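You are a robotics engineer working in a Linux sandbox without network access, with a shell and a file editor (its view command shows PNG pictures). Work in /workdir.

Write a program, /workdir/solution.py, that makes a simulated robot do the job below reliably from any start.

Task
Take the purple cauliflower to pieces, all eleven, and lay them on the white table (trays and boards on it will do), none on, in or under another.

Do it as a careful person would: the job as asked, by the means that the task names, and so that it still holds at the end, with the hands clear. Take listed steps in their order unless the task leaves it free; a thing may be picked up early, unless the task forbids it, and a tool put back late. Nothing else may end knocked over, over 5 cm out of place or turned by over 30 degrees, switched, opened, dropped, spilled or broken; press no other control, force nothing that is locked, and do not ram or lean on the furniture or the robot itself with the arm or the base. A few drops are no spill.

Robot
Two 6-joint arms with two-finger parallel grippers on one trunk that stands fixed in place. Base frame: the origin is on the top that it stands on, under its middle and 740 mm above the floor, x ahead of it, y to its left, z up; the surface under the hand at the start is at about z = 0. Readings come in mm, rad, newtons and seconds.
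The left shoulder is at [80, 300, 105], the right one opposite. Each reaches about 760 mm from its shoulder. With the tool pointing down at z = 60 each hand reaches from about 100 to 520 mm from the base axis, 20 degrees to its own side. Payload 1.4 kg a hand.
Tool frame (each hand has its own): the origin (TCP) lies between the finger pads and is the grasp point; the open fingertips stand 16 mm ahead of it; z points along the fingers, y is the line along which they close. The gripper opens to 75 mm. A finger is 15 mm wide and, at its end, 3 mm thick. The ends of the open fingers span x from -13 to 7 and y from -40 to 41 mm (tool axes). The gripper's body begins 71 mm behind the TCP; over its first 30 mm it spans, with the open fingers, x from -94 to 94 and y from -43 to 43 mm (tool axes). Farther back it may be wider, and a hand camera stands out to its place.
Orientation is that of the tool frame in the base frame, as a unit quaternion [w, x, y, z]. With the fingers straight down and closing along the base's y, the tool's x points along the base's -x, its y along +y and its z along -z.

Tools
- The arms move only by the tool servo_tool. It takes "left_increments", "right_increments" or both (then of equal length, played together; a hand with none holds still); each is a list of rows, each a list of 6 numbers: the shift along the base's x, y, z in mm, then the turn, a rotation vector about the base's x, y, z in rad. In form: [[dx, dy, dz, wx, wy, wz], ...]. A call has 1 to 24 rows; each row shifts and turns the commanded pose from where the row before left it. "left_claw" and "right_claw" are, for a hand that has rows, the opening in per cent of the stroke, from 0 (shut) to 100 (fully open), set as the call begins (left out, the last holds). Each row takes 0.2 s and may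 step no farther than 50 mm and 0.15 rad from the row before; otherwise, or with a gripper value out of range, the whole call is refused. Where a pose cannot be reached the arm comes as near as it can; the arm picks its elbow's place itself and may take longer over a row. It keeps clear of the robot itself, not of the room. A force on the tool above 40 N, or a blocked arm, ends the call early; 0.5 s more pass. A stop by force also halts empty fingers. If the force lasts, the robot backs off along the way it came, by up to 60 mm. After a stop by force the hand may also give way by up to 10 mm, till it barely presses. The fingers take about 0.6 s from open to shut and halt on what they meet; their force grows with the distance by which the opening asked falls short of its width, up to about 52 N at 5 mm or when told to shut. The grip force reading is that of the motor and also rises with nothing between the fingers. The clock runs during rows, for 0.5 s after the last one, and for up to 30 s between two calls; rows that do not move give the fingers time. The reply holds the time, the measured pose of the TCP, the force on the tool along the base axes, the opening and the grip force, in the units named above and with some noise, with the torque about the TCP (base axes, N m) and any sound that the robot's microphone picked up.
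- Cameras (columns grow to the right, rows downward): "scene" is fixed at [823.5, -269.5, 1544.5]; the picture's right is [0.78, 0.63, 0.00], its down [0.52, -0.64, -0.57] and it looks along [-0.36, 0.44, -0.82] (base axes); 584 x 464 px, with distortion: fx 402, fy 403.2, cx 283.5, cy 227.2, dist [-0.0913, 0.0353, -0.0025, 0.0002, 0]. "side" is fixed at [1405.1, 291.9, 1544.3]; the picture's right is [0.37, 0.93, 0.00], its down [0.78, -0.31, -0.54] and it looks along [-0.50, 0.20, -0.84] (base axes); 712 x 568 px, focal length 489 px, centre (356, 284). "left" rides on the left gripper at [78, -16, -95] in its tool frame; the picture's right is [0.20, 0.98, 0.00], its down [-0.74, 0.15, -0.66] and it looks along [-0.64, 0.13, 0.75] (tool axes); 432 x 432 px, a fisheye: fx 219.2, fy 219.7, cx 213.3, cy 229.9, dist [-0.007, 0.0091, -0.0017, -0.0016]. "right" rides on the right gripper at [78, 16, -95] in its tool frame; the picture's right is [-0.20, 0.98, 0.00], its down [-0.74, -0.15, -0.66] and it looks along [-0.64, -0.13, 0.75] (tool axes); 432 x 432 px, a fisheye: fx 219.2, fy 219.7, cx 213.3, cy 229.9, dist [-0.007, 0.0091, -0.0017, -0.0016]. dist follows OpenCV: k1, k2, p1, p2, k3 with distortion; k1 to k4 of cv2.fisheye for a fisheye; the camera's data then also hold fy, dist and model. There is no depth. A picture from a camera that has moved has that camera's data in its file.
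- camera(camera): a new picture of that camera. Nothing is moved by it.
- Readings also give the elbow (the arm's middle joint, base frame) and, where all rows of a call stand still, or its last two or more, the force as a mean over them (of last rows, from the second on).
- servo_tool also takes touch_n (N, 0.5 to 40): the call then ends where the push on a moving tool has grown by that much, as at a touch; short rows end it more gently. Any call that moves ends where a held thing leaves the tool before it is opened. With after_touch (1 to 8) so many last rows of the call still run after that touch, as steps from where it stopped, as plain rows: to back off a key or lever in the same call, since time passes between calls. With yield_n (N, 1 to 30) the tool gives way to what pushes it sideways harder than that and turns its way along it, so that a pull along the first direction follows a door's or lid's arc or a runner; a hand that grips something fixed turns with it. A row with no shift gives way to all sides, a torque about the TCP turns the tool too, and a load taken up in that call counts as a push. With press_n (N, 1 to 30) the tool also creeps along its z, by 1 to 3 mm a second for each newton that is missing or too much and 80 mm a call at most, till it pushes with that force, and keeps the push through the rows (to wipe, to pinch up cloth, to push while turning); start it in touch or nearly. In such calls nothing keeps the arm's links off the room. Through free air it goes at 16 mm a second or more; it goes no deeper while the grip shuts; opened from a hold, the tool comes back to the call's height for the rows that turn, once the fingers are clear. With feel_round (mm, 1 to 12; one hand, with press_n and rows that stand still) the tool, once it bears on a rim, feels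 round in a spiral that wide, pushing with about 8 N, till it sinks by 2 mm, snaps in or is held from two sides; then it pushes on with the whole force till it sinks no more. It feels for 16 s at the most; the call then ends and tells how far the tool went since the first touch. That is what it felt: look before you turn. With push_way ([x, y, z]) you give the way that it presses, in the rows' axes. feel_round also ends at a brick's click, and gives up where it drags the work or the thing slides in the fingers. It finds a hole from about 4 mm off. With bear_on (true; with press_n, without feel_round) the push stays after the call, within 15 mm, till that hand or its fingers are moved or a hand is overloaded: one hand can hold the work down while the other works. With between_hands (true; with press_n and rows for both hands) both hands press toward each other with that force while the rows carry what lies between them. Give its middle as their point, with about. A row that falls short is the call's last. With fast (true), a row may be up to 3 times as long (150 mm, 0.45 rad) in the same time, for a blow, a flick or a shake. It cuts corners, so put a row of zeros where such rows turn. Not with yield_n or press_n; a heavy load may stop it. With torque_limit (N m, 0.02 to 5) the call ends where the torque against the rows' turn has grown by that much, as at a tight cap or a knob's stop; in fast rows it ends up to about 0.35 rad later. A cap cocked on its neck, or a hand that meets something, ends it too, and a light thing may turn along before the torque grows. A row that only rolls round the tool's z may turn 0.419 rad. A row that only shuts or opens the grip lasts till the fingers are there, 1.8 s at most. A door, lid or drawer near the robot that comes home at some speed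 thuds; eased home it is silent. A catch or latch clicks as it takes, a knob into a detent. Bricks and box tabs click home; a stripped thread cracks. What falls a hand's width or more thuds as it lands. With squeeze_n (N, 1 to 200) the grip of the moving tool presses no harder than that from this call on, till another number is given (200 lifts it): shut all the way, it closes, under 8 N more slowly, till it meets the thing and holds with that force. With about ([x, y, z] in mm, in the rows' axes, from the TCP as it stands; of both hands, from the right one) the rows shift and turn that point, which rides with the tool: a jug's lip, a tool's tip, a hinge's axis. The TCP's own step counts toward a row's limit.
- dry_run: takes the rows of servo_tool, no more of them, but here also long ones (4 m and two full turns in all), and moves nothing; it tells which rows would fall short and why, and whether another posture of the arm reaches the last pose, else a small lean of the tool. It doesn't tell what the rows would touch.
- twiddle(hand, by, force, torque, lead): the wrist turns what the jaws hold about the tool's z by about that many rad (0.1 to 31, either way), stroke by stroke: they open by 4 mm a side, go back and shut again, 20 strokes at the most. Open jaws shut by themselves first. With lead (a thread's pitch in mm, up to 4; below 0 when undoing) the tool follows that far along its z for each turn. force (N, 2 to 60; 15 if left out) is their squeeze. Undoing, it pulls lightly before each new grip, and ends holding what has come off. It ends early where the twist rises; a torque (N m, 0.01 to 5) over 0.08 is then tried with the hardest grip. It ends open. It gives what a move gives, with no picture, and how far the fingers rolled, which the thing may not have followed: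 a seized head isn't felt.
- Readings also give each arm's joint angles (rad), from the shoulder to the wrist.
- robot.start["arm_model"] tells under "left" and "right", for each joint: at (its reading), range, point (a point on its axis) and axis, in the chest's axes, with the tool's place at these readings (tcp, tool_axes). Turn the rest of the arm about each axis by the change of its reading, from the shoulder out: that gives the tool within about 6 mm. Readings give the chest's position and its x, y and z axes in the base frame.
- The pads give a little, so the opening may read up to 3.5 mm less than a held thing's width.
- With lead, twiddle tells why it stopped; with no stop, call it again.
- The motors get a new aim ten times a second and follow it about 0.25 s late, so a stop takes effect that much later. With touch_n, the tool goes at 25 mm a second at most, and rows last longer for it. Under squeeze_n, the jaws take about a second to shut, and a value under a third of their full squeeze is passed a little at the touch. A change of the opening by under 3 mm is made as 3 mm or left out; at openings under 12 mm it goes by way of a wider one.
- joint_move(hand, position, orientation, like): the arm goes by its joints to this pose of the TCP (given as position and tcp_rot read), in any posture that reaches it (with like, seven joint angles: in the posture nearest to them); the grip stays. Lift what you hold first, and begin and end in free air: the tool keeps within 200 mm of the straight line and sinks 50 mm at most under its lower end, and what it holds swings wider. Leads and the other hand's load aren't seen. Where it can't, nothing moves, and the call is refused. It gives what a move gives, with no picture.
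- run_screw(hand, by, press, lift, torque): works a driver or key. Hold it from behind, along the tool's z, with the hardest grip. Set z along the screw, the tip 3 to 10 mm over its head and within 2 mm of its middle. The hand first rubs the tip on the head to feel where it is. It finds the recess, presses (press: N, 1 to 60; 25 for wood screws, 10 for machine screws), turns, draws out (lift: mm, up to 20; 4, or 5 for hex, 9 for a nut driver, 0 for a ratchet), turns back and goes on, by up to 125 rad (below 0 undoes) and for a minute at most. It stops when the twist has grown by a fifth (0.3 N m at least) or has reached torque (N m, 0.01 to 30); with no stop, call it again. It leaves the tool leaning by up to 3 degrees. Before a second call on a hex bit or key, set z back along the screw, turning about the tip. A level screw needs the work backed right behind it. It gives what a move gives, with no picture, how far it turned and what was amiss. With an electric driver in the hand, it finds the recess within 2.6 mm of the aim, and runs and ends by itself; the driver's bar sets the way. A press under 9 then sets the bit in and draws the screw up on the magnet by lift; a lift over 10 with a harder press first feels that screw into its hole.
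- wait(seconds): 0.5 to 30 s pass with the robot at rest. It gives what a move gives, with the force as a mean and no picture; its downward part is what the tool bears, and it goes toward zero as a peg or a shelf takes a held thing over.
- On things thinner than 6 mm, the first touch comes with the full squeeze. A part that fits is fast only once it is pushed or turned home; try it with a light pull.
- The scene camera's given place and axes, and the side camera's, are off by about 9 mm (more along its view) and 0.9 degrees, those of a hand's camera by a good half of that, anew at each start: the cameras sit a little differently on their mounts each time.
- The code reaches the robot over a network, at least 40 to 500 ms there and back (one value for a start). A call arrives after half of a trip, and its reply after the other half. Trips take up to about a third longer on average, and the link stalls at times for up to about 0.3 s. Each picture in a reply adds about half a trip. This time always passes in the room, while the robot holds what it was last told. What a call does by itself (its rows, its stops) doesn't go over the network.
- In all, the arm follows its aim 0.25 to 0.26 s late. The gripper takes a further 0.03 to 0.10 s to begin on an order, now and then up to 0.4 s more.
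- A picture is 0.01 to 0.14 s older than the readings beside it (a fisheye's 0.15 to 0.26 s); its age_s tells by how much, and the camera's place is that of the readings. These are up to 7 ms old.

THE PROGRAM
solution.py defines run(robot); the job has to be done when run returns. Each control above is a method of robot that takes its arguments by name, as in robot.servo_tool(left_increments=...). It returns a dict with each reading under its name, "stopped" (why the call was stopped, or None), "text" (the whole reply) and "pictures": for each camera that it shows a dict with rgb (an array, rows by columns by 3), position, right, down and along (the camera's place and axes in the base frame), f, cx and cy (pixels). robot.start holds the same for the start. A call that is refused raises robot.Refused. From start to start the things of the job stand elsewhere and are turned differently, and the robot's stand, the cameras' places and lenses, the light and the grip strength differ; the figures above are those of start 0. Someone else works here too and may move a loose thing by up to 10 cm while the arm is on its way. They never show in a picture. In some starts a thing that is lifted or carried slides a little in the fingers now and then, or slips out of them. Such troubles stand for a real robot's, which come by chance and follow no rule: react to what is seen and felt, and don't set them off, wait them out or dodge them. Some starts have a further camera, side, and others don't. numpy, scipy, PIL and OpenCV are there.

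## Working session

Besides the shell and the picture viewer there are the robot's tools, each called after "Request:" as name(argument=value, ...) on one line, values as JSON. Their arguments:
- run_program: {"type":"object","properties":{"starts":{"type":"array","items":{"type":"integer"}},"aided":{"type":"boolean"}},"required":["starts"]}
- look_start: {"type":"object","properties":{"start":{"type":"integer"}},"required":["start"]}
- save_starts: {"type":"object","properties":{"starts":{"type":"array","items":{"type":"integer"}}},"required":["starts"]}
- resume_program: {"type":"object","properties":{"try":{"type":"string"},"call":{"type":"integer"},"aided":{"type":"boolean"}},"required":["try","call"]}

Start 0 reads:
time: 0.0
left_position: [397.7, 294.3, 116.6]
left_tcp_rot: [-0.002, -0.003, 1.0, -0.006]
left_contact_force: [0.3, 0.2, -0.6]
left_moment: [0.03, 0.0, 0.02]
left_finger_gap: 75.0
left_gripper_force: 0.0
left_joint angles: [0.009, 0.431, 0.0, 1.332, 1.381, 1.559, 0.014]
left_elbow: [190.0, 298.9, 344.9]
right_position: [398.2, -294.0, 124.7]
right_tcp_rot: [-0.005, 0.002, 1.0, 0.005]
right_contact_force: [0.3, 0.9, -1.1]
right_moment: [0.01, -0.04, 0.01]
right_finger_gap: 75.0
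right_gripper_force: 0.0
right_joint angles: [0.01, 0.443, 0.0, 1.285, 1.422, 1.56, 0.014]
right_elbow: [193.2, -299.1, 343.9]
chest position: [0.1, 0.1, 105.1]
chest axes: [[1.0, 0.0, 0.0], [0.0, 1.0, 0.0], [0.0, 0.0, 1.0]]
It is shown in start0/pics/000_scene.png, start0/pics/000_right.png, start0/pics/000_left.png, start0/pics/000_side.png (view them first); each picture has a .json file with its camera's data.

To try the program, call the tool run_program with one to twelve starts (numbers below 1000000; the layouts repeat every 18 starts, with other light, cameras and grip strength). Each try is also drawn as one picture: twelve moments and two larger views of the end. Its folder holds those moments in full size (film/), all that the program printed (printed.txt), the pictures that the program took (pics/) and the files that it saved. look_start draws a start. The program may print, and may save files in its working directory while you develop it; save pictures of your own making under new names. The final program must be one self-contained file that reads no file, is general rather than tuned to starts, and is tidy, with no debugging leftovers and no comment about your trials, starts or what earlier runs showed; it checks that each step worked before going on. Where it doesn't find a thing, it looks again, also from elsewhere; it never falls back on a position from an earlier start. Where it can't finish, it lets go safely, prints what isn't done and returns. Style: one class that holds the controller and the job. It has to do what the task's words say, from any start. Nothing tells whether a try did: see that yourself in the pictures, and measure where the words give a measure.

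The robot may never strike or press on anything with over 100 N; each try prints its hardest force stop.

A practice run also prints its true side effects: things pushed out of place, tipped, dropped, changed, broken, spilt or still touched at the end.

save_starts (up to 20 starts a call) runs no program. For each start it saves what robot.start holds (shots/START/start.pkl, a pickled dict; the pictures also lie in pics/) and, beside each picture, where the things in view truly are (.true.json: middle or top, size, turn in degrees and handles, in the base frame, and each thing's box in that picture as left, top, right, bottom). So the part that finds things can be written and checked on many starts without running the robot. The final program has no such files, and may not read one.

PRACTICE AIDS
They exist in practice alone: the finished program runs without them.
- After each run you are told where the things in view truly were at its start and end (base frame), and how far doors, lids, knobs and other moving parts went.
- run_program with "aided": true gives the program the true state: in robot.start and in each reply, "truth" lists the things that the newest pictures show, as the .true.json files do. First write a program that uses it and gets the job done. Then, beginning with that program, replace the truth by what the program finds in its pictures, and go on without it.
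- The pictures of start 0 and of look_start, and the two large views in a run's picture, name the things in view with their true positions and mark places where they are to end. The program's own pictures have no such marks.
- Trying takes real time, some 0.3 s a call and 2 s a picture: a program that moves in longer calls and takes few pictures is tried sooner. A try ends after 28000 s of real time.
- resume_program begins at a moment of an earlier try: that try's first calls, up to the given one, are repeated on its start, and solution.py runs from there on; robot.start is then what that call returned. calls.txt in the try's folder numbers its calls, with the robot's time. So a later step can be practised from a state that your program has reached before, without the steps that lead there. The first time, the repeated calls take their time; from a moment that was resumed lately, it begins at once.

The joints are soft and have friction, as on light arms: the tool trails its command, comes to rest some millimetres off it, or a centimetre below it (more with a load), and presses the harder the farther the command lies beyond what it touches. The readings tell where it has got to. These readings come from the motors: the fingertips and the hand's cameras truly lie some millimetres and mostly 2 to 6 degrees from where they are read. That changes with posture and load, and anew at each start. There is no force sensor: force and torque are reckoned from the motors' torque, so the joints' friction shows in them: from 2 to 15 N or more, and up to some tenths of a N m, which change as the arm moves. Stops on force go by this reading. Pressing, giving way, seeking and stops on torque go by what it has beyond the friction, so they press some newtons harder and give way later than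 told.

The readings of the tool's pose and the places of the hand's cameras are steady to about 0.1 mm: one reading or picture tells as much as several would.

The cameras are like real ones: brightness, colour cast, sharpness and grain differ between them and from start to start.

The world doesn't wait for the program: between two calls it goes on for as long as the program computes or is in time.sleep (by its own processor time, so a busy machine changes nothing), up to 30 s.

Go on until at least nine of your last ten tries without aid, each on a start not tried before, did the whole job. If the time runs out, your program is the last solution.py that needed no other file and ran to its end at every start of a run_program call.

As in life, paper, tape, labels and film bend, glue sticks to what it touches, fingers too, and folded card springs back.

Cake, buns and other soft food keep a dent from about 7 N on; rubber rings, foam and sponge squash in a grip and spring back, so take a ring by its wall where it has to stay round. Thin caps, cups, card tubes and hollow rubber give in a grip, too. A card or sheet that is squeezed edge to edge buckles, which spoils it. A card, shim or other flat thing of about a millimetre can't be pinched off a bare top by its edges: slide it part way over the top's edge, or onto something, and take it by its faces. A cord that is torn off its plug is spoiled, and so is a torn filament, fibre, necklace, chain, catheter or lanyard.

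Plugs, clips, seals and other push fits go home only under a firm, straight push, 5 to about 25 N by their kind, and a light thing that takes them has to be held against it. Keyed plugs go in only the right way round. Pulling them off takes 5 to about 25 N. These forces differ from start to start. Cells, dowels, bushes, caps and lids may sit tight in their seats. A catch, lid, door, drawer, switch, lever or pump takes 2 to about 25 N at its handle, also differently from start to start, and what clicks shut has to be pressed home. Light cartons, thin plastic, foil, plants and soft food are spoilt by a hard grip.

```bash
cd /workdir; ls -laR . | head -50; for f in start0/pics/*.json; do echo $f; cat $f; echo; done; nproc; free -g; python3 -V
```

```text
.:
total 16
drwxr-xr-x  4 agent agent 4096 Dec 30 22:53 .
drwxr-xr-x 22 root  root  4096 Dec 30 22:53 ..
drwxr-xr-x  2 agent agent 4096 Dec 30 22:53 pics
drwxr-xr-x  3 agent agent 4096 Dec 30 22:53 start0

./pics:
total 8
drwxr-xr-x 2 agent agent 4096 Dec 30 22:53 .
drwxr-xr-x 4 agent agent 4096 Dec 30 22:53 ..

./start0:
total 12
drwxr-xr-x 3 agent agent 4096 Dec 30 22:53 .
drwxr-xr-x 4 agent agent 4096 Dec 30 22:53 ..
drwxr-xr-x 2 agent agent 4096 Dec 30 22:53 pics

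./start0/pics:
total 1516
drwxr-xr-x 2 agent agent   4096 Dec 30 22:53 .
drwxr-xr-x 3 agent agent   4096 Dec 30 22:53 ..
-rw-r--r-- 1 agent agent    272 Jan  1  1970 000_left.json
-rw-r--r-- 1 agent agent 279175 Jan  1  1970 000_left.png
-rw-r--r-- 1 agent agent    271 Jan  1  1970 000_right.json
-rw-r--r-- 1 agent agent 266199 Jan  1  1970 000_right.png
-rw-r--r-- 1 agent agent    275 Jan  1  1970 000_scene.json
-rw-r--r-- 1 agent agent 397152 Jan  1  1970 000_scene.png
-rw-r--r-- 1 agent agent    194 Jan  1  1970 000_side.json
-rw-r--r-- 1 agent agent 579639 Jan  1  1970 000_side.png
start0/pics/000_left.json
{"position": [320.0, 278.8, 211.2], "right": [-0.2087, 0.978, -0.0116], "down": [0.7391, 0.1655, 0.6529], "along": [0.6404, 0.1276, -0.7573], "f": 219.2, "cx": 213.3, "cy": 229.9, "fy": 219.7, "dist": [-0.007, 0.0091, -0.0017, -0.0016], "model": "fisheye", "age_s": 0.191}
start0/pics/000_right.json
{"position": [321.1, -278.0, 220.5], "right": [0.2068, 0.9783, 0.008], "down": [0.744, -0.1625, 0.648], "along": [0.6354, -0.1281, -0.7615], "f": 219.2, "cx": 213.3, "cy": 229.9, "fy": 219.7, "dist": [-0.007, 0.0091, -0.0017, -0.0016], "model": "fisheye", "age_s": 0.192}
start0/pics/000_scene.json
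{"position": [823.5, -269.5, 1544.5], "right": [0.7784, 0.6277, 0.0], "down": [0.5174, -0.6416, -0.5662], "along": [-0.3554, 0.4408, -0.8243], "f": 402.0, "cx": 283.5, "cy": 227.2, "fy": 403.2, "dist": [-0.0913, 0.0353, -0.0025, 0.0002, 0], "model": "radial", "age_s": 0.093}
start0/pics/000_side.json
{"position": [1405.1, 291.9, 1544.3], "right": [0.3685, 0.9296, 0.0], "down": [0.7836, -0.3106, -0.538], "along": [-0.5001, 0.1982, -0.843], "f": 488.6, "cx": 356.0, "cy": 284.0, "age_s": 0.096}
2
               total        used        free      shared  buff/cache   available
Mem:               3           0           3           0           0           3
Swap:              0           0           0
Python 3.13.15
```

View /workdir/start0/pics/000_scene.png

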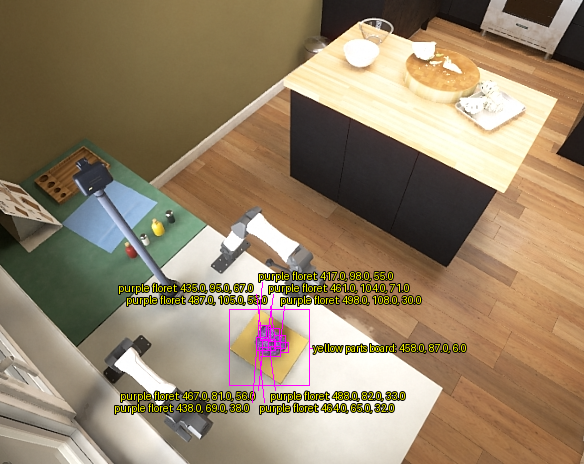

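View /workdir/start0/pics/000_right.png

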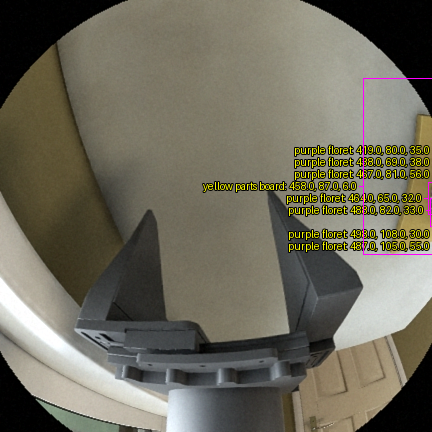

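View /workdir/start0/pics/000_left.png

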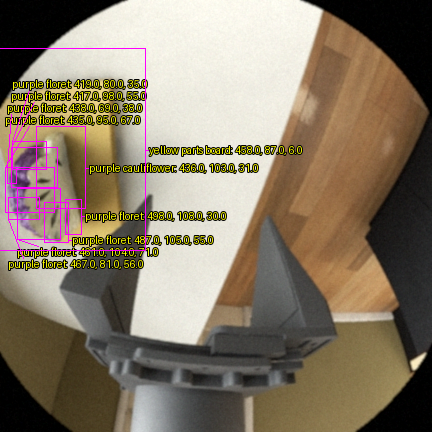

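View /workdir/start0/pics/000_side.png

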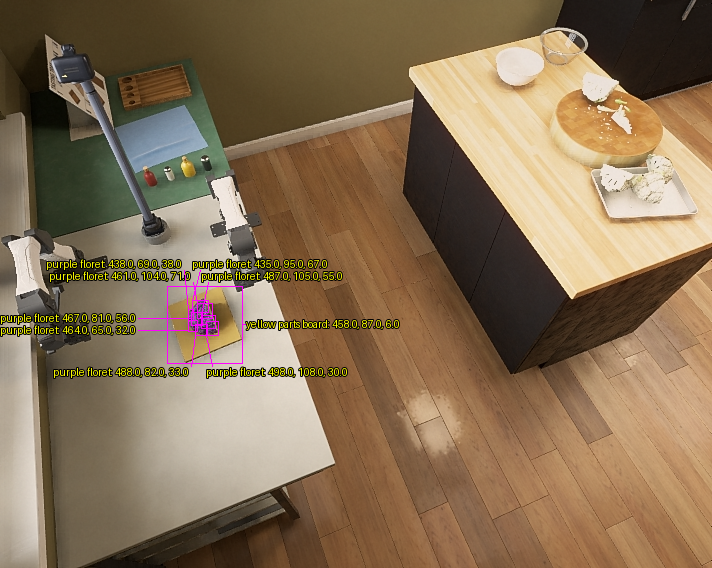

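Request:
save_starts(starts=[0,1,2,3,4,5,6,7,8,9,10,11,12,13,14,15,16,17])

```text
shots/0: start.pkl, pics/000_scene.true.json, pics/000_right.true.json, pics/000_left.true.json, pics/000_side.true.json
shots/1: start.pkl, pics/000_scene.true.json, pics/000_right.true.json, pics/000_left.true.json, pics/000_side.true.json
shots/2: start.pkl, pics/000_scene.true.json, pics/000_right.true.json, pics/000_left.true.json, pics/000_side.true.json
shots/3: start.pkl, pics/000_scene.true.json, pics/000_right.true.json, pics/000_left.true.json, pics/000_side.true.json
shots/4: start.pkl, pics/000_scene.true.json, pics/000_right.true.json, pics/000_left.true.json, pics/000_side.true.json
shots/5: start.pkl, pics/000_scene.true.json, pics/000_right.true.json, pics/000_left.true.json, pics/000_side.true.json
shots/6: start.pkl, pics/000_scene.true.json, pics/000_right.true.json, pics/000_left.true.json, pics/000_side.true.json
shots/7: start.pkl, pics/000_scene.true.json, pics/000_right.true.json, pics/000_left.true.json, pics/000_side.true.json
shots/8: start.pkl, pics/000_scene.true.json, pics/000_right.true.json, pics/000_left.true.json, pics/000_side.true.json
shots/9: start.pkl, pics/000_scene.true.json, pics/000_right.true.json, pics/000_left.true.json, pics/000_side.true.json
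shots/10: start.pkl, pics/000_scene.true.json, pics/000_right.true.json, pics/000_left.true.json, pics/000_side.true.json
shots/11: start.pkl, pics/000_scene.true.json, pics/000_right.true.json, pics/000_left.true.json, pics/000_side.true.json
shots/12: start.pkl, pics/000_scene.true.json, pics/000_right.true.json, pics/000_left.true.json, pics/000_side.true.json
shots/13: start.pkl, pics/000_scene.true.json, pics/000_right.true.json, pics/000_left.true.json, pics/000_side.true.json
shots/14: start.pkl, pics/000_scene.true.json, pics/000_right.true.json, pics/000_left.true.json, pics/000_side.true.json
shots/15: start.pkl, pics/000_scene.true.json, pics/000_right.true.json, pics/000_left.true.json, pics/000_side.true.json
shots/16: start.pkl, pics/000_scene.true.json, pics/000_right.true.json, pics/000_left.true.json, pics/000_side.true.json
shots/17: start.pkl, pics/000_scene.true.json, pics/000_right.true.json, pics/000_left.true.json, pics/000_side.true.json
```

```bash
cd /workdir; ls -R shots/0 shots/1; cat shots/0/pics/000_scene.true.json; echo; cat shots/0/pics/000_left.true.json; python3 -c "
import pickle
s=pickle.load(open('shots/0/start.pkl','rb'))
for k,v in s.items():
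    if k=='pictures':
        for c,p in v.items():
            print(c,{a:(b.shape if hasattr(b,'shape') and a=='rgb' else b) for a,b in p.items()})
    else: print(k,':',v)
"; pip list 2>/dev/null
```

```text
shots/0:
pics
start.pkl

shots/0/pics:
000_left.json
000_left.png
000_left.true.json
000_right.json
000_right.png
000_right.true.json
000_scene.json
000_scene.png
000_scene.true.json
000_side.json
000_side.png
000_side.true.json

shots/1:
pics
start.pkl

shots/1/pics:
000_left.json
000_left.png
000_left.true.json
000_right.json
000_right.png
000_right.true.json
000_scene.json
000_scene.png
000_scene.true.json
000_side.json
000_side.png
000_side.true.json
{"time_s": 0.0, "things": [{"name": "white table", "top": [468.0, -45.0, 0.0], "size": [1193.0, 780.0], "yaw": 0.0}, {"name": "purple cauliflower", "centre": [436.0, 103.0, 31.0], "size": [92.0, 39.0, 39.0], "yaw": 4.0, "tilt": 0, "foot_top_z": [12.0, 51.0]}, {"name": "purple floret", "centre": [498.0, 108.0, 30.0], "size": [46.0, 38.0, 35.0], "yaw": 4.0, "tilt": 0, "foot_top_z": [12.0, 47.0], "box": [280, 342, 288, 352]}, {"name": "purple floret", "centre": [487.0, 105.0, 55.0], "size": [48.0, 42.0, 50.0], "yaw": 4.0, "tilt": 0, "foot_top_z": [30.0, 80.0], "box": [274, 335, 285, 348]}, {"name": "purple floret", "centre": [488.0, 82.0, 33.0], "size": [48.0, 50.0, 42.0], "yaw": 4.0, "tilt": 0, "foot_top_z": [12.0, 55.0], "box": [270, 346, 280, 356]}, {"name": "purple floret", "centre": [461.0, 104.0, 71.0], "size": [45.0, 40.0, 56.0], "yaw": 4.0, "tilt": 0, "foot_top_z": [43.0, 99.0], "box": [268, 328, 279, 341]}, {"name": "purple floret", "centre": [467.0, 81.0, 56.0], "size": [47.0, 52.0, 52.0], "yaw": 4.0, "tilt": 0, "foot_top_z": [30.0, 82.0], "box": [262, 339, 275, 350]}, {"name": "purple floret", "centre": [464.0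, 65.0, 32.0], "size": [42.0, 56.0, 40.0], "yaw": 4.0, "tilt": 0, "foot_top_z": [12.0, 52.0], "box": [259, 347, 270, 356]}, {"name": "purple floret", "centre": [435.0, 95.0, 67.0], "size": [33.0, 53.0, 57.0], "yaw": 4.0, "tilt": 0, "foot_top_z": [39.0, 96.0], "box": [260, 325, 270, 340]}, {"name": "purple floret", "centre": [438.0, 69.0, 38.0], "size": [33.0, 54.0, 52.0], "yaw": 4.0, "tilt": 0, "foot_top_z": [12.0, 64.0], "box": [256, 337, 268, 350]}, {"name": "purple floret", "centre": [417.0, 98.0, 55.0], "size": [31.0, 44.0, 49.0], "yaw": 4.0, "tilt": 0, "foot_top_z": [30.0, 79.0], "box": [258, 325, 266, 337]}, {"name": "purple floret", "centre": [419.0, 80.0, 35.0], "size": [31.0, 50.0, 45.0], "yaw": 4.0, "tilt": 0, "foot_top_z": [12.0, 57.0]}, {"name": "yellow parts board", "centre": [458.0, 87.0, 6.0], "size": [240.0, 200.0, 12.0], "yaw": -176.0, "tilt": 0, "foot_top_z": [0.0, 12.0], "box": [229, 309, 309, 385]}]}
{"time_s": 0.0, "things": [{"name": "white table", "top": [468.0, -45.0, 0.0], "size": [1193.0, 780.0], "yaw": 0.0}, {"name": "purple cauliflower", "centre": [436.0, 103.0, 31.0], "size": [92.0, 39.0, 39.0], "yaw": 4.0, "tilt": 0, "foot_top_z": [12.0, 51.0], "box": [36, 126, 85, 208]}, {"name": "purple floret", "centre": [498.0, 108.0, 30.0], "size": [46.0, 38.0, 35.0], "yaw": 4.0, "tilt": 0, "foot_top_z": [12.0, 47.0], "box": [65, 199, 81, 234]}, {"name": "purple floret", "centre": [487.0, 105.0, 55.0], "size": [48.0, 42.0, 50.0], "yaw": 4.0, "tilt": 0, "foot_top_z": [30.0, 80.0], "box": [44, 202, 68, 242]}, {"name": "purple floret", "centre": [488.0, 82.0, 33.0], "size": [48.0, 50.0, 42.0], "yaw": 4.0, "tilt": 0, "foot_top_z": [12.0, 55.0]}, {"name": "purple floret", "centre": [461.0, 104.0, 71.0], "size": [45.0, 40.0, 56.0], "yaw": 4.0, "tilt": 0, "foot_top_z":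 [43.0, 99.0], "box": [17, 188, 60, 239]}, {"name": "purple floret", "centre": [467.0, 81.0, 56.0], "size": [47.0, 52.0, 52.0], "yaw": 4.0, "tilt": 0, "foot_top_z": [30.0, 82.0], "box": [8, 197, 39, 219]}, {"name": "purple floret", "centre": [464.0, 65.0, 32.0], "size": [42.0, 56.0, 40.0], "yaw": 4.0, "tilt": 0, "foot_top_z": [12.0, 52.0]}, {"name": "purple floret", "centre": [435.0, 95.0, 67.0], "size": [33.0, 53.0, 57.0], "yaw": 4.0, "tilt": 0, "foot_top_z": [39.0, 96.0], "box": [5, 167, 54, 212]}, {"name": "purple floret", "centre": [438.0, 69.0, 38.0], "size": [33.0, 54.0, 52.0], "yaw": 4.0, "tilt": 0, "foot_top_z": [12.0, 64.0], "box": [7, 167, 16, 183]}, {"name": "purple floret", "centre": [417.0, 98.0, 55.0], "size": [31.0, 44.0, 49.0], "yaw": 4.0, "tilt": 0, "foot_top_z": [30.0, 79.0], "box": [11, 147, 57, 187]}, {"name": "purple floret", "centre": [419.0, 80.0, 35.0], "size": [31.0, 50.0, 45.0], "yaw": 4.0, "tilt": 0, "foot_top_z": [12.0, 57.0], "box": [12, 141, 46, 169]}, {"name": "yellow parts board", "centre": [458.0, 87.0, 6.0], "size": [240.0, 200.0, 12.0], "yaw": -176.0, "tilt": 0, "foot_top_z": [0.0, 12.0], "box": [-29, 48, 145, 250]}]}stopped : None
text : time: 0.0
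left_position: [397.7, 294.3, 116.6]
left_tcp_rot: [-0.002, -0.003, 1.0, -0.006]
left_contact_force: [0.3, 0.2, -0.6]
left_moment: [0.03, 0.0, 0.02]
left_finger_gap: 75.0
left_gripper_force: 0.0
left_joint angles: [0.009, 0.431, 0.0, 1.332, 1.381, 1.559, 0.014]
left_elbow: [190.0, 298.9, 344.9]
right_position: [398.2, -294.0, 124.7]
right_tcp_rot: [-0.005, 0.002, 1.0, 0.005]
right_contact_force: [0.3, 0.9, -1.1]
right_moment: [0.01, -0.04, 0.01]
right_finger_gap: 75.0
right_gripper_force: 0.0
right_joint angles: [0.01, 0.443, 0.0, 1.285, 1.422, 1.56, 0.014]
right_elbow: [193.2, -299.1, 343.9]
chest position: [0.1, 0.1, 105.1]
chest axes: [[1.0, 0.0, 0.0], [0.0, 1.0, 0.0], [0.0, 0.0, 1.0]]
time : 0.0
left_position : [397.7, 294.3, 116.6]
left_tcp_rot : [-0.002, -0.003, 1.0, -0.006]
left_contact_force : [0.3, 0.2, -0.6]
left_moment : [0.03, 0.0, 0.02]
left_finger_gap : 75.0
left_gripper_force : 0.0
left_joint angles : [0.009, 0.431, 0.0, 1.332, 1.381, 1.559, 0.014]
left_elbow : [190.0, 298.9, 344.9]
right_position : [398.2, -294.0, 124.7]
right_tcp_rot : [-0.005, 0.002, 1.0, 0.005]
right_contact_force : [0.3, 0.9, -1.1]
right_moment : [0.01, -0.04, 0.01]
right_finger_gap : 75.0
right_gripper_force : 0.0
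right_joint angles : [0.01, 0.443, 0.0, 1.285, 1.422, 1.56, 0.014]
right_elbow : [193.2, -299.1, 343.9]
chest position : [0.1, 0.1, 105.1]
chest axes : [[1.0, 0.0, 0.0], [0.0, 1.0, 0.0], [0.0, 0.0, 1.0]]
scene {'position': array([ 823.5, -269.5, 1544.5]), 'right': array([0.7784, 0.6277, 0.    ]), 'down': array([ 0.5174, -0.6416, -0.5662]), 'along': array([-0.3554,  0.4408, -0.8243]), 'f': 402.0, 'cx': 283.5, 'cy': 227.2, 'fy': 403.2, 'dist': array([-0.0913,  0.0353, -0.0025,  0.0002,  0.    ]), 'model': 'radial', 'age_s': 0.093, 'rgb': (464, 584, 3)}
right {'position': array([ 321.1, -278. ,  220.5]), 'right': array([0.2068, 0.9783, 0.008 ]), 'down': array([ 0.744 , -0.1625,  0.648 ]), 'along': array([ 0.6354, -0.1281, -0.7615]), 'f': 219.2, 'cx': 213.3, 'cy': 229.9, 'fy': 219.7, 'dist': array([-0.007 ,  0.0091, -0.0017, -0.0016]), 'model': 'fisheye', 'age_s': 0.192, 'rgb': (432, 432, 3)}
left {'position': array([320. , 278.8, 211.2]), 'right': array([-0.2087,  0.978 , -0.0116]), 'down': array([0.7391, 0.1655, 0.6529]), 'along': array([ 0.6404,  0.1276, -0.7573]), 'f': 219.2, 'cx': 213.3, 'cy': 229.9, 'fy': 219.7, 'dist': array([-0.007 ,  0.0091, -0.0017, -0.0016]), 'model': 'fisheye', 'age_s': 0.191, 'rgb': (432, 432, 3)}
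side {'position': array([1405.1,  291.9, 1544.3]), 'right': array([0.3685, 0.9296, 0.    ]), 'down': array([ 0.7836, -0.3106, -0.538 ]), 'along': array([-0.5001,  0.1982, -0.843 ]), 'f': 488.6, 'cx': 356.0, 'cy': 284.0, 'age_s': 0.096, 'rgb': (568, 712, 3)}
arm_model : {'left': {'at': [0.0089, 0.43162, 0.0, 1.33204, 1.3809, 1.5584, 0.01466], 'range': [[-2.58309, 3.01942], [-1.53589, 2.05949], [0.0, 0.0], [0.03491, 3.05433], [-1.53589, 1.53589], [0.03491, 3.10669], [-2.05949, 2.05949]], 'point': [[60.0, 300.0, -40.9], [80.0, 299.8, 0.0], [80.0, 299.8, 0.0], [190.4, 298.8, 239.8], [442.4, 296.6, 251.7], [481.7, 296.2, 177.6], [442.1, 296.1, 142.5]], 'axis': [[0.0, 0.0, -1.0], [0.0089, 1.0, 0.0], [0.0, 0.0, 0.0], [0.0089, 1.0, 0.0], [0.0089, 1.0, 0.0], [1.0, -0.0089, -0.003], [0.0031, 0.0124, 0.9999]], 'slides': [False, False, False, False, False, False, False], 'tcp': [397.6, 294.3, 11.6], 'tool_axes': [[-1.0, -0.0057, 0.0032], [-0.0057, 0.9999, -0.0124], [-0.0031, -0.0124, -0.9999]]}, 'right': {'at': [0.01047, 0.44279, 0.0, 1.28526, 1.42332, 1.56015, 0.01449], 'range': [[-2.58309, 3.01942], [-1.53589, 2.05949], [0.0, 0.0], [0.03491, 3.05433], [-1.53589, 1.53589], [0.03491, 3.10669], [-2.05949, 2.05949]], 'point': [[60.0, -300.0, -40.9], [80.0, -299.8, 0.0], [80.0, -299.8, 0.0], [193.1, -298.6, 238.6], [444.5, -295.9, 259.5], [483.2, -295.6, 185.1], [443.4, -295.6, 150.2]], 'axis': [[0.0, 0.0, 1.0], [-0.0105, 0.9999, 0.0], [0.0, 0.0, 0.0], [-0.0105, 0.9999, 0.0], [-0.0105, 0.9999, 0.0], [-0.9999, -0.0105, 0.0097], [-0.0099, 0.0106, -0.9999]], 'slides': [False, False, False, False, False, False, False], 'tcp': [398.1, -294.0, 19.6], 'tool_axes': [[-0.9999, 0.004, 0.0099], [0.0041, 0.9999, 0.0105], [-0.0099, 0.0106, -0.9999]]}}
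```

```bash
cd /workdir; python3 -c "
import json,glob,pickle,numpy as np
for s in range(18):
    st=pickle.load(open(f'shots/{s}/start.pkl','rb'))
    print('==',s,list(st['pictures']),st['left_position'],st['right_position'], st['chest position'],[ (p['rgb'].shape[:2], np.round(p['position']).tolist()) for p in st['pictures'].values()])
    t=json.load(open(f'shots/{s}/pics/000_scene.true.json'))['things']
    n=0
    for x in t:
        if x['name']=='purple floret': n+=1; continue
        print('  ',x['name'],x.get('centre',x.get('top')),x['size'],x['yaw'])
    print('  florets',n)
"; python3 -c "import cv2,scipy,numpy;print(cv2.__version__,scipy.__version__,numpy.__version__)"; python3 -c "import torch"; python3 -c "import sklearn"; python3 -c "import matplotlib"; python3 -c "import mujoco"; which gcc g++ cc
```

```text
== 0 ['scene', 'right', 'left', 'side'] [397.7, 294.3, 116.6] [398.2, -294.0, 124.7] [0.1, 0.1, 105.1] [((464, 584), [824.0, -270.0, 1544.0]), ((432, 432), [321.0, -278.0, 220.0]), ((432, 432), [320.0, 279.0, 211.0]), ((568, 712), [1405.0, 292.0, 1544.0])]
   white table [468.0, -45.0, 0.0] [1193.0, 780.0] 0.0
   purple cauliflower [436.0, 103.0, 31.0] [92.0, 39.0, 39.0] 4.0
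   yellow parts board [458.0, 87.0, 6.0] [240.0, 200.0, 12.0] -176.0
  florets 10
== 1 ['scene', 'right', 'left', 'side'] [396.9, 293.7, 117.0] [398.0, -294.6, 124.5] [-0.1, 0.1, 105.1] [((464, 584), [-1857.0, -1021.0, 1338.0]), ((432, 432), [321.0, -279.0, 220.0]), ((432, 432), [320.0, 279.0, 212.0]), ((568, 712), [-1471.0, -1365.0, 587.0])]
   white table [345.0, -31.0, 0.0] [1193.0, 780.0] 90.0
   purple cauliflower [187.0, -32.0, 31.0] [92.0, 39.0, 39.0] 87.0
   crank knob [305.0, -250.0, -222.0] [30.0, 30.0, 40.0] 90.0
   yellow parts board [206.0, -12.0, 6.0] [240.0, 200.0, 12.0] -93.0
   grinding ring [310.0, 195.0, -231.0] [56.0, 56.0, 22.0] -90.0
   green hopper [395.0, -140.0, -220.0] [176.0, 59.0, 44.0] -90.0
   blue parts board [305.0, -165.0, -244.0] [260.0, 280.0, 12.0] -90.0
   bearing wheel [220.0, 195.0, -233.0] [56.0, 56.0, 18.0] -90.0
   blue parts board [305.0, 115.0, -231.0] [260.0, 280.0, 38.0] -90.0
   hopper lid [305.0, -85.0, -229.0] [59.0, 59.0, 26.0] -90.0
  florets 6
== 2 ['scene', 'right', 'left', 'side'] [396.7, 294.5, 107.4] [398.1, -294.3, 128.1] [0.1, -0.1, 105.0] [((464, 584), [-1957.0, -1311.0, 804.0]), ((432, 432), [320.0, -279.0, 223.0]), ((432, 432), [319.0, 279.0, 202.0]), ((568, 712), [682.0, -788.0, 1302.0])]
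   white table [345.0, -31.0, 0.0] [1193.0, 780.0] 90.0
   purple cauliflower [202.0, -36.0, 31.0] [92.0, 39.0, 39.0] 114.0
   yellow parts board [210.0, -9.0, 6.0] [240.0, 200.0, 12.0] -66.0
   crank knob [305.0, -250.0, -222.0] [30.0, 30.0, 40.0] 90.0
   grinding ring [310.0, 195.0, -231.0] [56.0, 56.0, 22.0] -90.0
   green hopper [395.0, -140.0, -220.0] [176.0, 59.0, 44.0] -90.0
   bearing wheel [220.0, 195.0, -233.0] [56.0, 56.0, 18.0] -90.0
  florets 9
== 3 ['scene', 'right', 'left', 'side'] [397.6, 294.4, 116.7] [397.6, -294.4, 124.8] [-0.1, -0.0, 105.1] [((464, 584), [512.0, -485.0, 1549.0]), ((432, 432), [320.0, -279.0, 220.0]), ((432, 432), [320.0, 279.0, 212.0]), ((568, 712), [391.0, -1326.0, 855.0])]
   white table [345.0, 69.0, 0.0] [1193.0, 780.0] 90.0
   purple cauliflower [195.0, 64.0, 31.0] [92.0, 39.0, 39.0] 93.0
   yellow parts board [212.0, 85.0, 6.0] [240.0, 200.0, 12.0] -87.0
   vinegar cruet [275.0, -690.0, 46.0] [41.0, 41.0, 91.0] 90.0
  florets 9
== 4 ['scene', 'right', 'left', 'side'] [398.5, 293.9, 117.8] [398.1, -294.2, 125.0] [-0.0, 0.1, 105.0] [((464, 584), [595.0, -662.0, 1450.0]), ((432, 432), [323.0, -280.0, 218.0]), ((432, 432), [321.0, 279.0, 212.0]), ((568, 712), [555.0, 660.0, 1450.0])]
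   white table [345.0, -31.0, 0.0] [1193.0, 780.0] 90.0
   purple cauliflower [179.0, -9.0, 31.0] [92.0, 39.0, 39.0] 85.0
   yellow parts board [198.0, 10.0, 6.0] [240.0, 200.0, 12.0] -95.0
  florets 10
== 5 ['scene', 'right', 'left', 'side'] [398.6, 293.9, 110.4] [397.5, -294.2, 124.1] [-0.0, 0.0, 105.2] [((464, 584), [396.0, 578.0, 1551.0]), ((432, 432), [322.0, -279.0, 220.0]), ((432, 432), [321.0, 279.0, 204.0]), ((568, 712), [-1930.0, -706.0, 858.0])]
   white table [345.0, -131.0, 0.0] [1193.0, 780.0] 90.0
   purple cauliflower [193.0, -142.0, 31.0] [92.0, 39.0, 39.0] 93.0
   yellow parts board [210.0, -121.0, 6.0] [240.0, 200.0, 12.0] -87.0
   crank knob [305.0, -350.0, -222.0] [30.0, 30.0, 40.0] 90.0
   green hopper [395.0, -240.0, -220.0] [176.0, 59.0, 44.0] -90.0
   blue parts board [305.0, -265.0, -244.0] [260.0, 280.0, 12.0] -90.0
   hopper lid [305.0, -185.0, -229.0] [59.0, 59.0, 26.0] -90.0
  florets 9
== 6 ['scene', 'right', 'left', 'side'] [397.4, 294.1, 118.0] [398.3, -294.4, 125.7] [-0.3, -0.0, 104.9] [((464, 584), [375.0, -790.0, 1533.0]), ((432, 432), [320.0, -278.0, 221.0]), ((432, 432), [320.0, 279.0, 213.0]), ((568, 712), [464.0, -1472.0, 619.0])]
   white table [345.0, -31.0, 0.0] [1193.0, 780.0] 90.0
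   purple cauliflower [203.0, 1.0, 31.0] [92.0, 39.0, 39.0] 100.0
   yellow parts board [217.0, 24.0, 6.0] [240.0, 200.0, 12.0] -80.0
  florets 8
== 7 ['scene', 'right', 'left', 'side'] [397.3, 294.7, 116.9] [397.9, -294.7, 124.8] [0.1, 0.0, 104.8] [((464, 584), [-1514.0, 619.0, 1401.0]), ((432, 432), [322.0, -279.0, 221.0]), ((432, 432), [320.0, 279.0, 212.0]), ((568, 712), [-2548.0, 1129.0, 882.0])]
   white table [345.0, 19.0, 0.0] [1193.0, 780.0] 90.0
   purple cauliflower [177.0, 43.0, 31.0] [92.0, 39.0, 39.0] 83.0
   yellow parts board [198.0, 62.0, 6.0] [240.0, 200.0, 12.0] -97.0
   grinding ring [310.0, 245.0, -231.0] [56.0, 56.0, 22.0] -90.0
   crank knob [305.0, -200.0, -222.0] [30.0, 30.0, 40.0] 90.0
   thumb nut [400.0, 160.0, -234.0] [26.0, 26.0, 16.0] 90.0
   feed paddle [310.0, 165.0, -231.0] [33.0, 16.0, 22.0] -90.0
   blue parts board [305.0, 165.0, -231.0] [260.0, 280.0, 38.0] -90.0
   bearing wheel [220.0, 245.0, -233.0] [56.0, 56.0, 18.0] -90.0
   green hopper [395.0, -90.0, -220.0] [176.0, 59.0, 44.0] -90.0
   grinding cone [220.0, 165.0, -232.0] [31.0, 31.0, 20.0] -90.0
  florets 5
== 8 ['scene', 'right', 'left', 'side'] [397.4, 293.8, 117.7] [397.4, -294.8, 125.2] [-0.0, 0.2, 104.9] [((464, 584), [-2364.0, -184.0, 976.0]), ((432, 432), [320.0, -280.0, 221.0]), ((432, 432), [320.0, 278.0, 212.0]), ((568, 712), [-2184.0, -918.0, 1007.0])]
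   white table [345.0, -131.0, 0.0] [1193.0, 780.0] 90.0
   purple cauliflower [199.0, -155.0, 31.0] [92.0, 39.0, 39.0] 91.0
   yellow parts board [217.0, -134.0, 6.0] [240.0, 200.0, 12.0] -89.0
   crank knob [305.0, -350.0, -222.0] [30.0, 30.0, 40.0] 90.0
   green hopper [395.0, -240.0, -220.0] [176.0, 59.0, 44.0] -90.0
   blue parts board [305.0, -265.0, -244.0] [260.0, 280.0, 12.0] -90.0
   hopper lid [305.0, -185.0, -229.0] [59.0, 59.0, 26.0] -90.0
   crank [210.0, -266.0, -228.0] [123.0, 22.0, 28.0] -90.0
  florets 8
== 9 ['scene', 'right', 'left', 'side'] [398.3, 293.4, 114.1] [399.0, -294.3, 124.9] [0.0, -0.0, 105.1] [((464, 584), [-2269.0, -805.0, 812.0]), ((432, 432), [322.0, -280.0, 220.0]), ((432, 432), [321.0, 279.0, 209.0]), ((568, 712), [-1888.0, -1506.0, 478.0])]
   white table [345.0, -31.0, 0.0] [1193.0, 780.0] 90.0
   purple cauliflower [183.0, -66.0, 31.0] [92.0, 39.0, 39.0] 92.0
   six-sided shaft [400.0, 205.0, -174.0] [10.0, 10.0, 135.0] -90.0
   yellow parts board [200.0, -45.0, 6.0] [240.0, 200.0, 12.0] -88.0
   crank knob [305.0, -250.0, -222.0] [30.0, 30.0, 40.0] 90.0
   crank nut [400.0, -265.0, -234.0] [26.0, 26.0, 16.0] 90.0
   grinding ring [310.0, 195.0, -231.0] [56.0, 56.0, 22.0] -90.0
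   green hopper [395.0, -140.0, -220.0] [176.0, 59.0, 44.0] -90.0
   feed paddle [310.0, 115.0, -231.0] [33.0, 16.0, 22.0] -90.0
   blue parts board [305.0, -165.0, -244.0] [260.0, 280.0, 12.0] -90.0
  florets 6
== 10 ['scene', 'right', 'left', 'side'] [397.3, 294.3, 117.3] [397.9, -294.2, 125.3] [0.3, 0.0, 104.8] [((464, 584), [670.0, -731.0, 1348.0]), ((432, 432), [320.0, -280.0, 221.0]), ((432, 432), [320.0, 279.0, 212.0]), ((568, 712), [-1041.0, -1498.0, 881.0])]
   white table [345.0, -31.0, 0.0] [1193.0, 780.0] 90.0
   purple cauliflower [195.0, -7.0, 31.0] [92.0, 39.0, 39.0] 92.0
   yellow parts board [212.0, 14.0, 6.0] [240.0, 200.0, 12.0] -88.0
   blue parts board [305.0, -165.0, -244.0] [260.0, 280.0, 12.0] -90.0
   blue parts board [305.0, 115.0, -231.0] [260.0, 280.0, 38.0] -90.0
  florets 9
== 11 ['scene', 'right', 'left', 'side'] [397.2, 293.9, 116.8] [398.2, -294.6, 124.7] [0.2, -0.1, 105.0] [((464, 584), [566.0, -270.0, 1591.0]), ((432, 432), [321.0, -278.0, 220.0]), ((432, 432), [320.0, 279.0, 212.0]), ((568, 712), [648.0, -842.0, 1261.0])]
   white table [345.0, 19.0, 0.0] [1193.0, 780.0] 90.0
   purple cauliflower [183.0, 55.0, 31.0] [92.0, 39.0, 39.0] 78.0
   yellow parts board [206.0, 71.0, 6.0] [240.0, 200.0, 12.0] -102.0
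  florets 9
== 12 ['scene', 'right', 'left', 'side'] [397.5, 294.0, 116.8] [398.4, -294.2, 124.6] [-0.1, -0.0, 104.9] [((464, 584), [1200.0, 397.0, 1198.0]), ((432, 432), [322.0, -279.0, 220.0]), ((432, 432), [320.0, 278.0, 211.0]), ((568, 712), [240.0, -2328.0, 849.0])]
   white table [331.0, 45.0, 0.0] [1193.0, 780.0] -180.0
   purple cauliflower [360.0, -97.0, 31.0] [92.0, 39.0, 39.0] -171.0
   yellow parts board [337.0, -83.0, 6.0] [240.0, 200.0, 12.0] 9.0
   green hopper [440.0, 95.0, -220.0] [176.0, 59.0, 44.0] 0.0
   crank [466.0, -90.0, -228.0] [123.0, 22.0, 28.0] 0.0
   catch drawer [270.0, -65.0, -222.0] [58.0, 116.0, 39.0] 0.0
  florets 10
== 13 ['scene', 'right', 'left', 'side'] [398.1, 293.5, 111.8] [399.0, -294.4, 123.9] [-0.0, -0.1, 105.0] [((464, 584), [684.0, -681.0, 1364.0]), ((432, 432), [322.0, -279.0, 220.0]), ((432, 432), [321.0, 278.0, 207.0]), ((568, 712), [489.0, -1358.0, 858.0])]
   white table [345.0, -31.0, 0.0] [1193.0, 780.0] 90.0
   purple cauliflower [201.0, 0.0, 31.0] [92.0, 39.0, 39.0] 98.0
   yellow parts board [216.0, 23.0, 6.0] [240.0, 200.0, 12.0] -82.0
  florets 9
== 14 ['scene', 'right', 'left', 'side'] [396.6, 293.8, 117.6] [398.1, -294.7, 125.5] [0.2, 0.1, 104.9] [((464, 584), [553.0, 361.0, 1574.0]), ((432, 432), [322.0, -279.0, 221.0]), ((432, 432), [319.0, 279.0, 212.0]), ((568, 712), [327.0, -1492.0, 783.0])]
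   white table [345.0, -31.0, 0.0] [1193.0, 780.0] 90.0
   purple cauliflower [201.0, -46.0, 31.0] [92.0, 39.0, 39.0] 95.0
   yellow parts board [217.0, -23.0, 6.0] [240.0, 200.0, 12.0] -85.0
  florets 10
== 15 ['scene', 'right', 'left', 'side'] [396.9, 294.6, 116.5] [398.4, -294.1, 124.4] [-0.2, -0.0, 104.9] [((464, 584), [518.0, 740.0, 1401.0]), ((432, 432), [322.0, -280.0, 220.0]), ((432, 432), [320.0, 279.0, 212.0]), ((568, 712), [-1644.0, -1292.0, 486.0])]
   white table [345.0, -81.0, 0.0] [1193.0, 780.0] 90.0
   purple cauliflower [194.0, -41.0, 31.0] [92.0, 39.0, 39.0] 95.0
   yellow parts board [211.0, -19.0, 6.0] [240.0, 200.0, 12.0] -85.0
   crank knob [305.0, -300.0, -222.0] [30.0, 30.0, 40.0] 90.0
   green hopper [395.0, -190.0, -220.0] [176.0, 59.0, 44.0] -90.0
   grinding ring [310.0, 145.0, -231.0] [56.0, 56.0, 22.0] -90.0
   blue parts board [305.0, -215.0, -244.0] [260.0, 280.0, 12.0] -90.0
  florets 9
== 16 ['scene', 'right', 'left', 'side'] [397.4, 294.3, 118.7] [395.5, -294.8, 128.2] [-0.2, 0.1, 105.0] [((464, 584), [449.0, 621.0, 1544.0]), ((432, 432), [320.0, -279.0, 224.0]), ((432, 432), [320.0, 279.0, 214.0]), ((568, 712), [591.0, -1396.0, 588.0])]
   white table [345.0, -31.0, 0.0] [1193.0, 780.0] 90.0
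   purple cauliflower [199.0, 7.0, 31.0] [92.0, 39.0, 39.0] 107.0
   yellow parts board [210.0, 32.0, 6.0] [240.0, 200.0, 12.0] -73.0
  florets 10
== 17 ['scene', 'right', 'left', 'side'] [396.4, 294.5, 118.0] [397.6, -294.3, 125.5] [-0.0, 0.2, 105.0] [((464, 584), [-1407.0, 1287.0, 1564.0]), ((432, 432), [320.0, -278.0, 221.0]), ((432, 432), [319.0, 279.0, 213.0]), ((568, 712), [594.0, -1265.0, 675.0])]
   white table [345.0, 69.0, 0.0] [1193.0, 780.0] 90.0
   purple cauliflower [187.0, -8.0, 31.0] [92.0, 39.0, 39.0] 104.0
   yellow parts board [199.0, 17.0, 6.0] [240.0, 200.0, 12.0] -76.0
   vinegar cruet [275.0, -690.0, 46.0] [41.0, 41.0, 91.0] 90.0
  florets 10
4.12.0 1.16.1 2.3.5Traceback (most recent call last):
  File "<string>", line 1, in <module>
    import torch
ModuleNotFoundError: No module named 'torch'
Traceback (most recent call last):
  File "<string>", line 1, in <module>
    import sklearn
ModuleNotFoundError: No module named 'sklearn'
Traceback (most recent call last):
  File "<string>", line 1, in <module>
    import matplotlib
ModuleNotFoundError: No module named 'matplotlib'
which: no gcc in (/usr/local/sbin:/usr/local/bin:/usr/sbin:/usr/bin:/sbin:/bin)
which: no g++ in (/usr/local/sbin:/usr/local/bin:/usr/sbin:/usr/bin:/sbin:/bin)
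which: no cc in (/usr/local/sbin:/usr/local/bin:/usr/sbin:/usr/bin:/sbin:/bin)
```

```bash
cd /workdir; mkdir -p tmp; python3 -c "
import pickle,numpy as np,cv2
ims=[]
for s in range(18):
    st=pickle.load(open(f'shots/{s}/start.pkl','rb'))
    im=cv2.resize(st['pictures']['scene']['rgb'],(438,348),interpolation=cv2.INTER_AREA)
    cv2.putText(im,str(s),(5,20),0,0.7,(255,255,0),2)
    ims.append(im)
for k in range(2):
    g=np.vstack([np.hstack(ims[k*9+i*3:k*9+i*3+3]) for i in range(3)])
    cv2.imwrite(f'tmp/scenes{k}.png',g[...,::-1])
"
```

```text
(no output)
```

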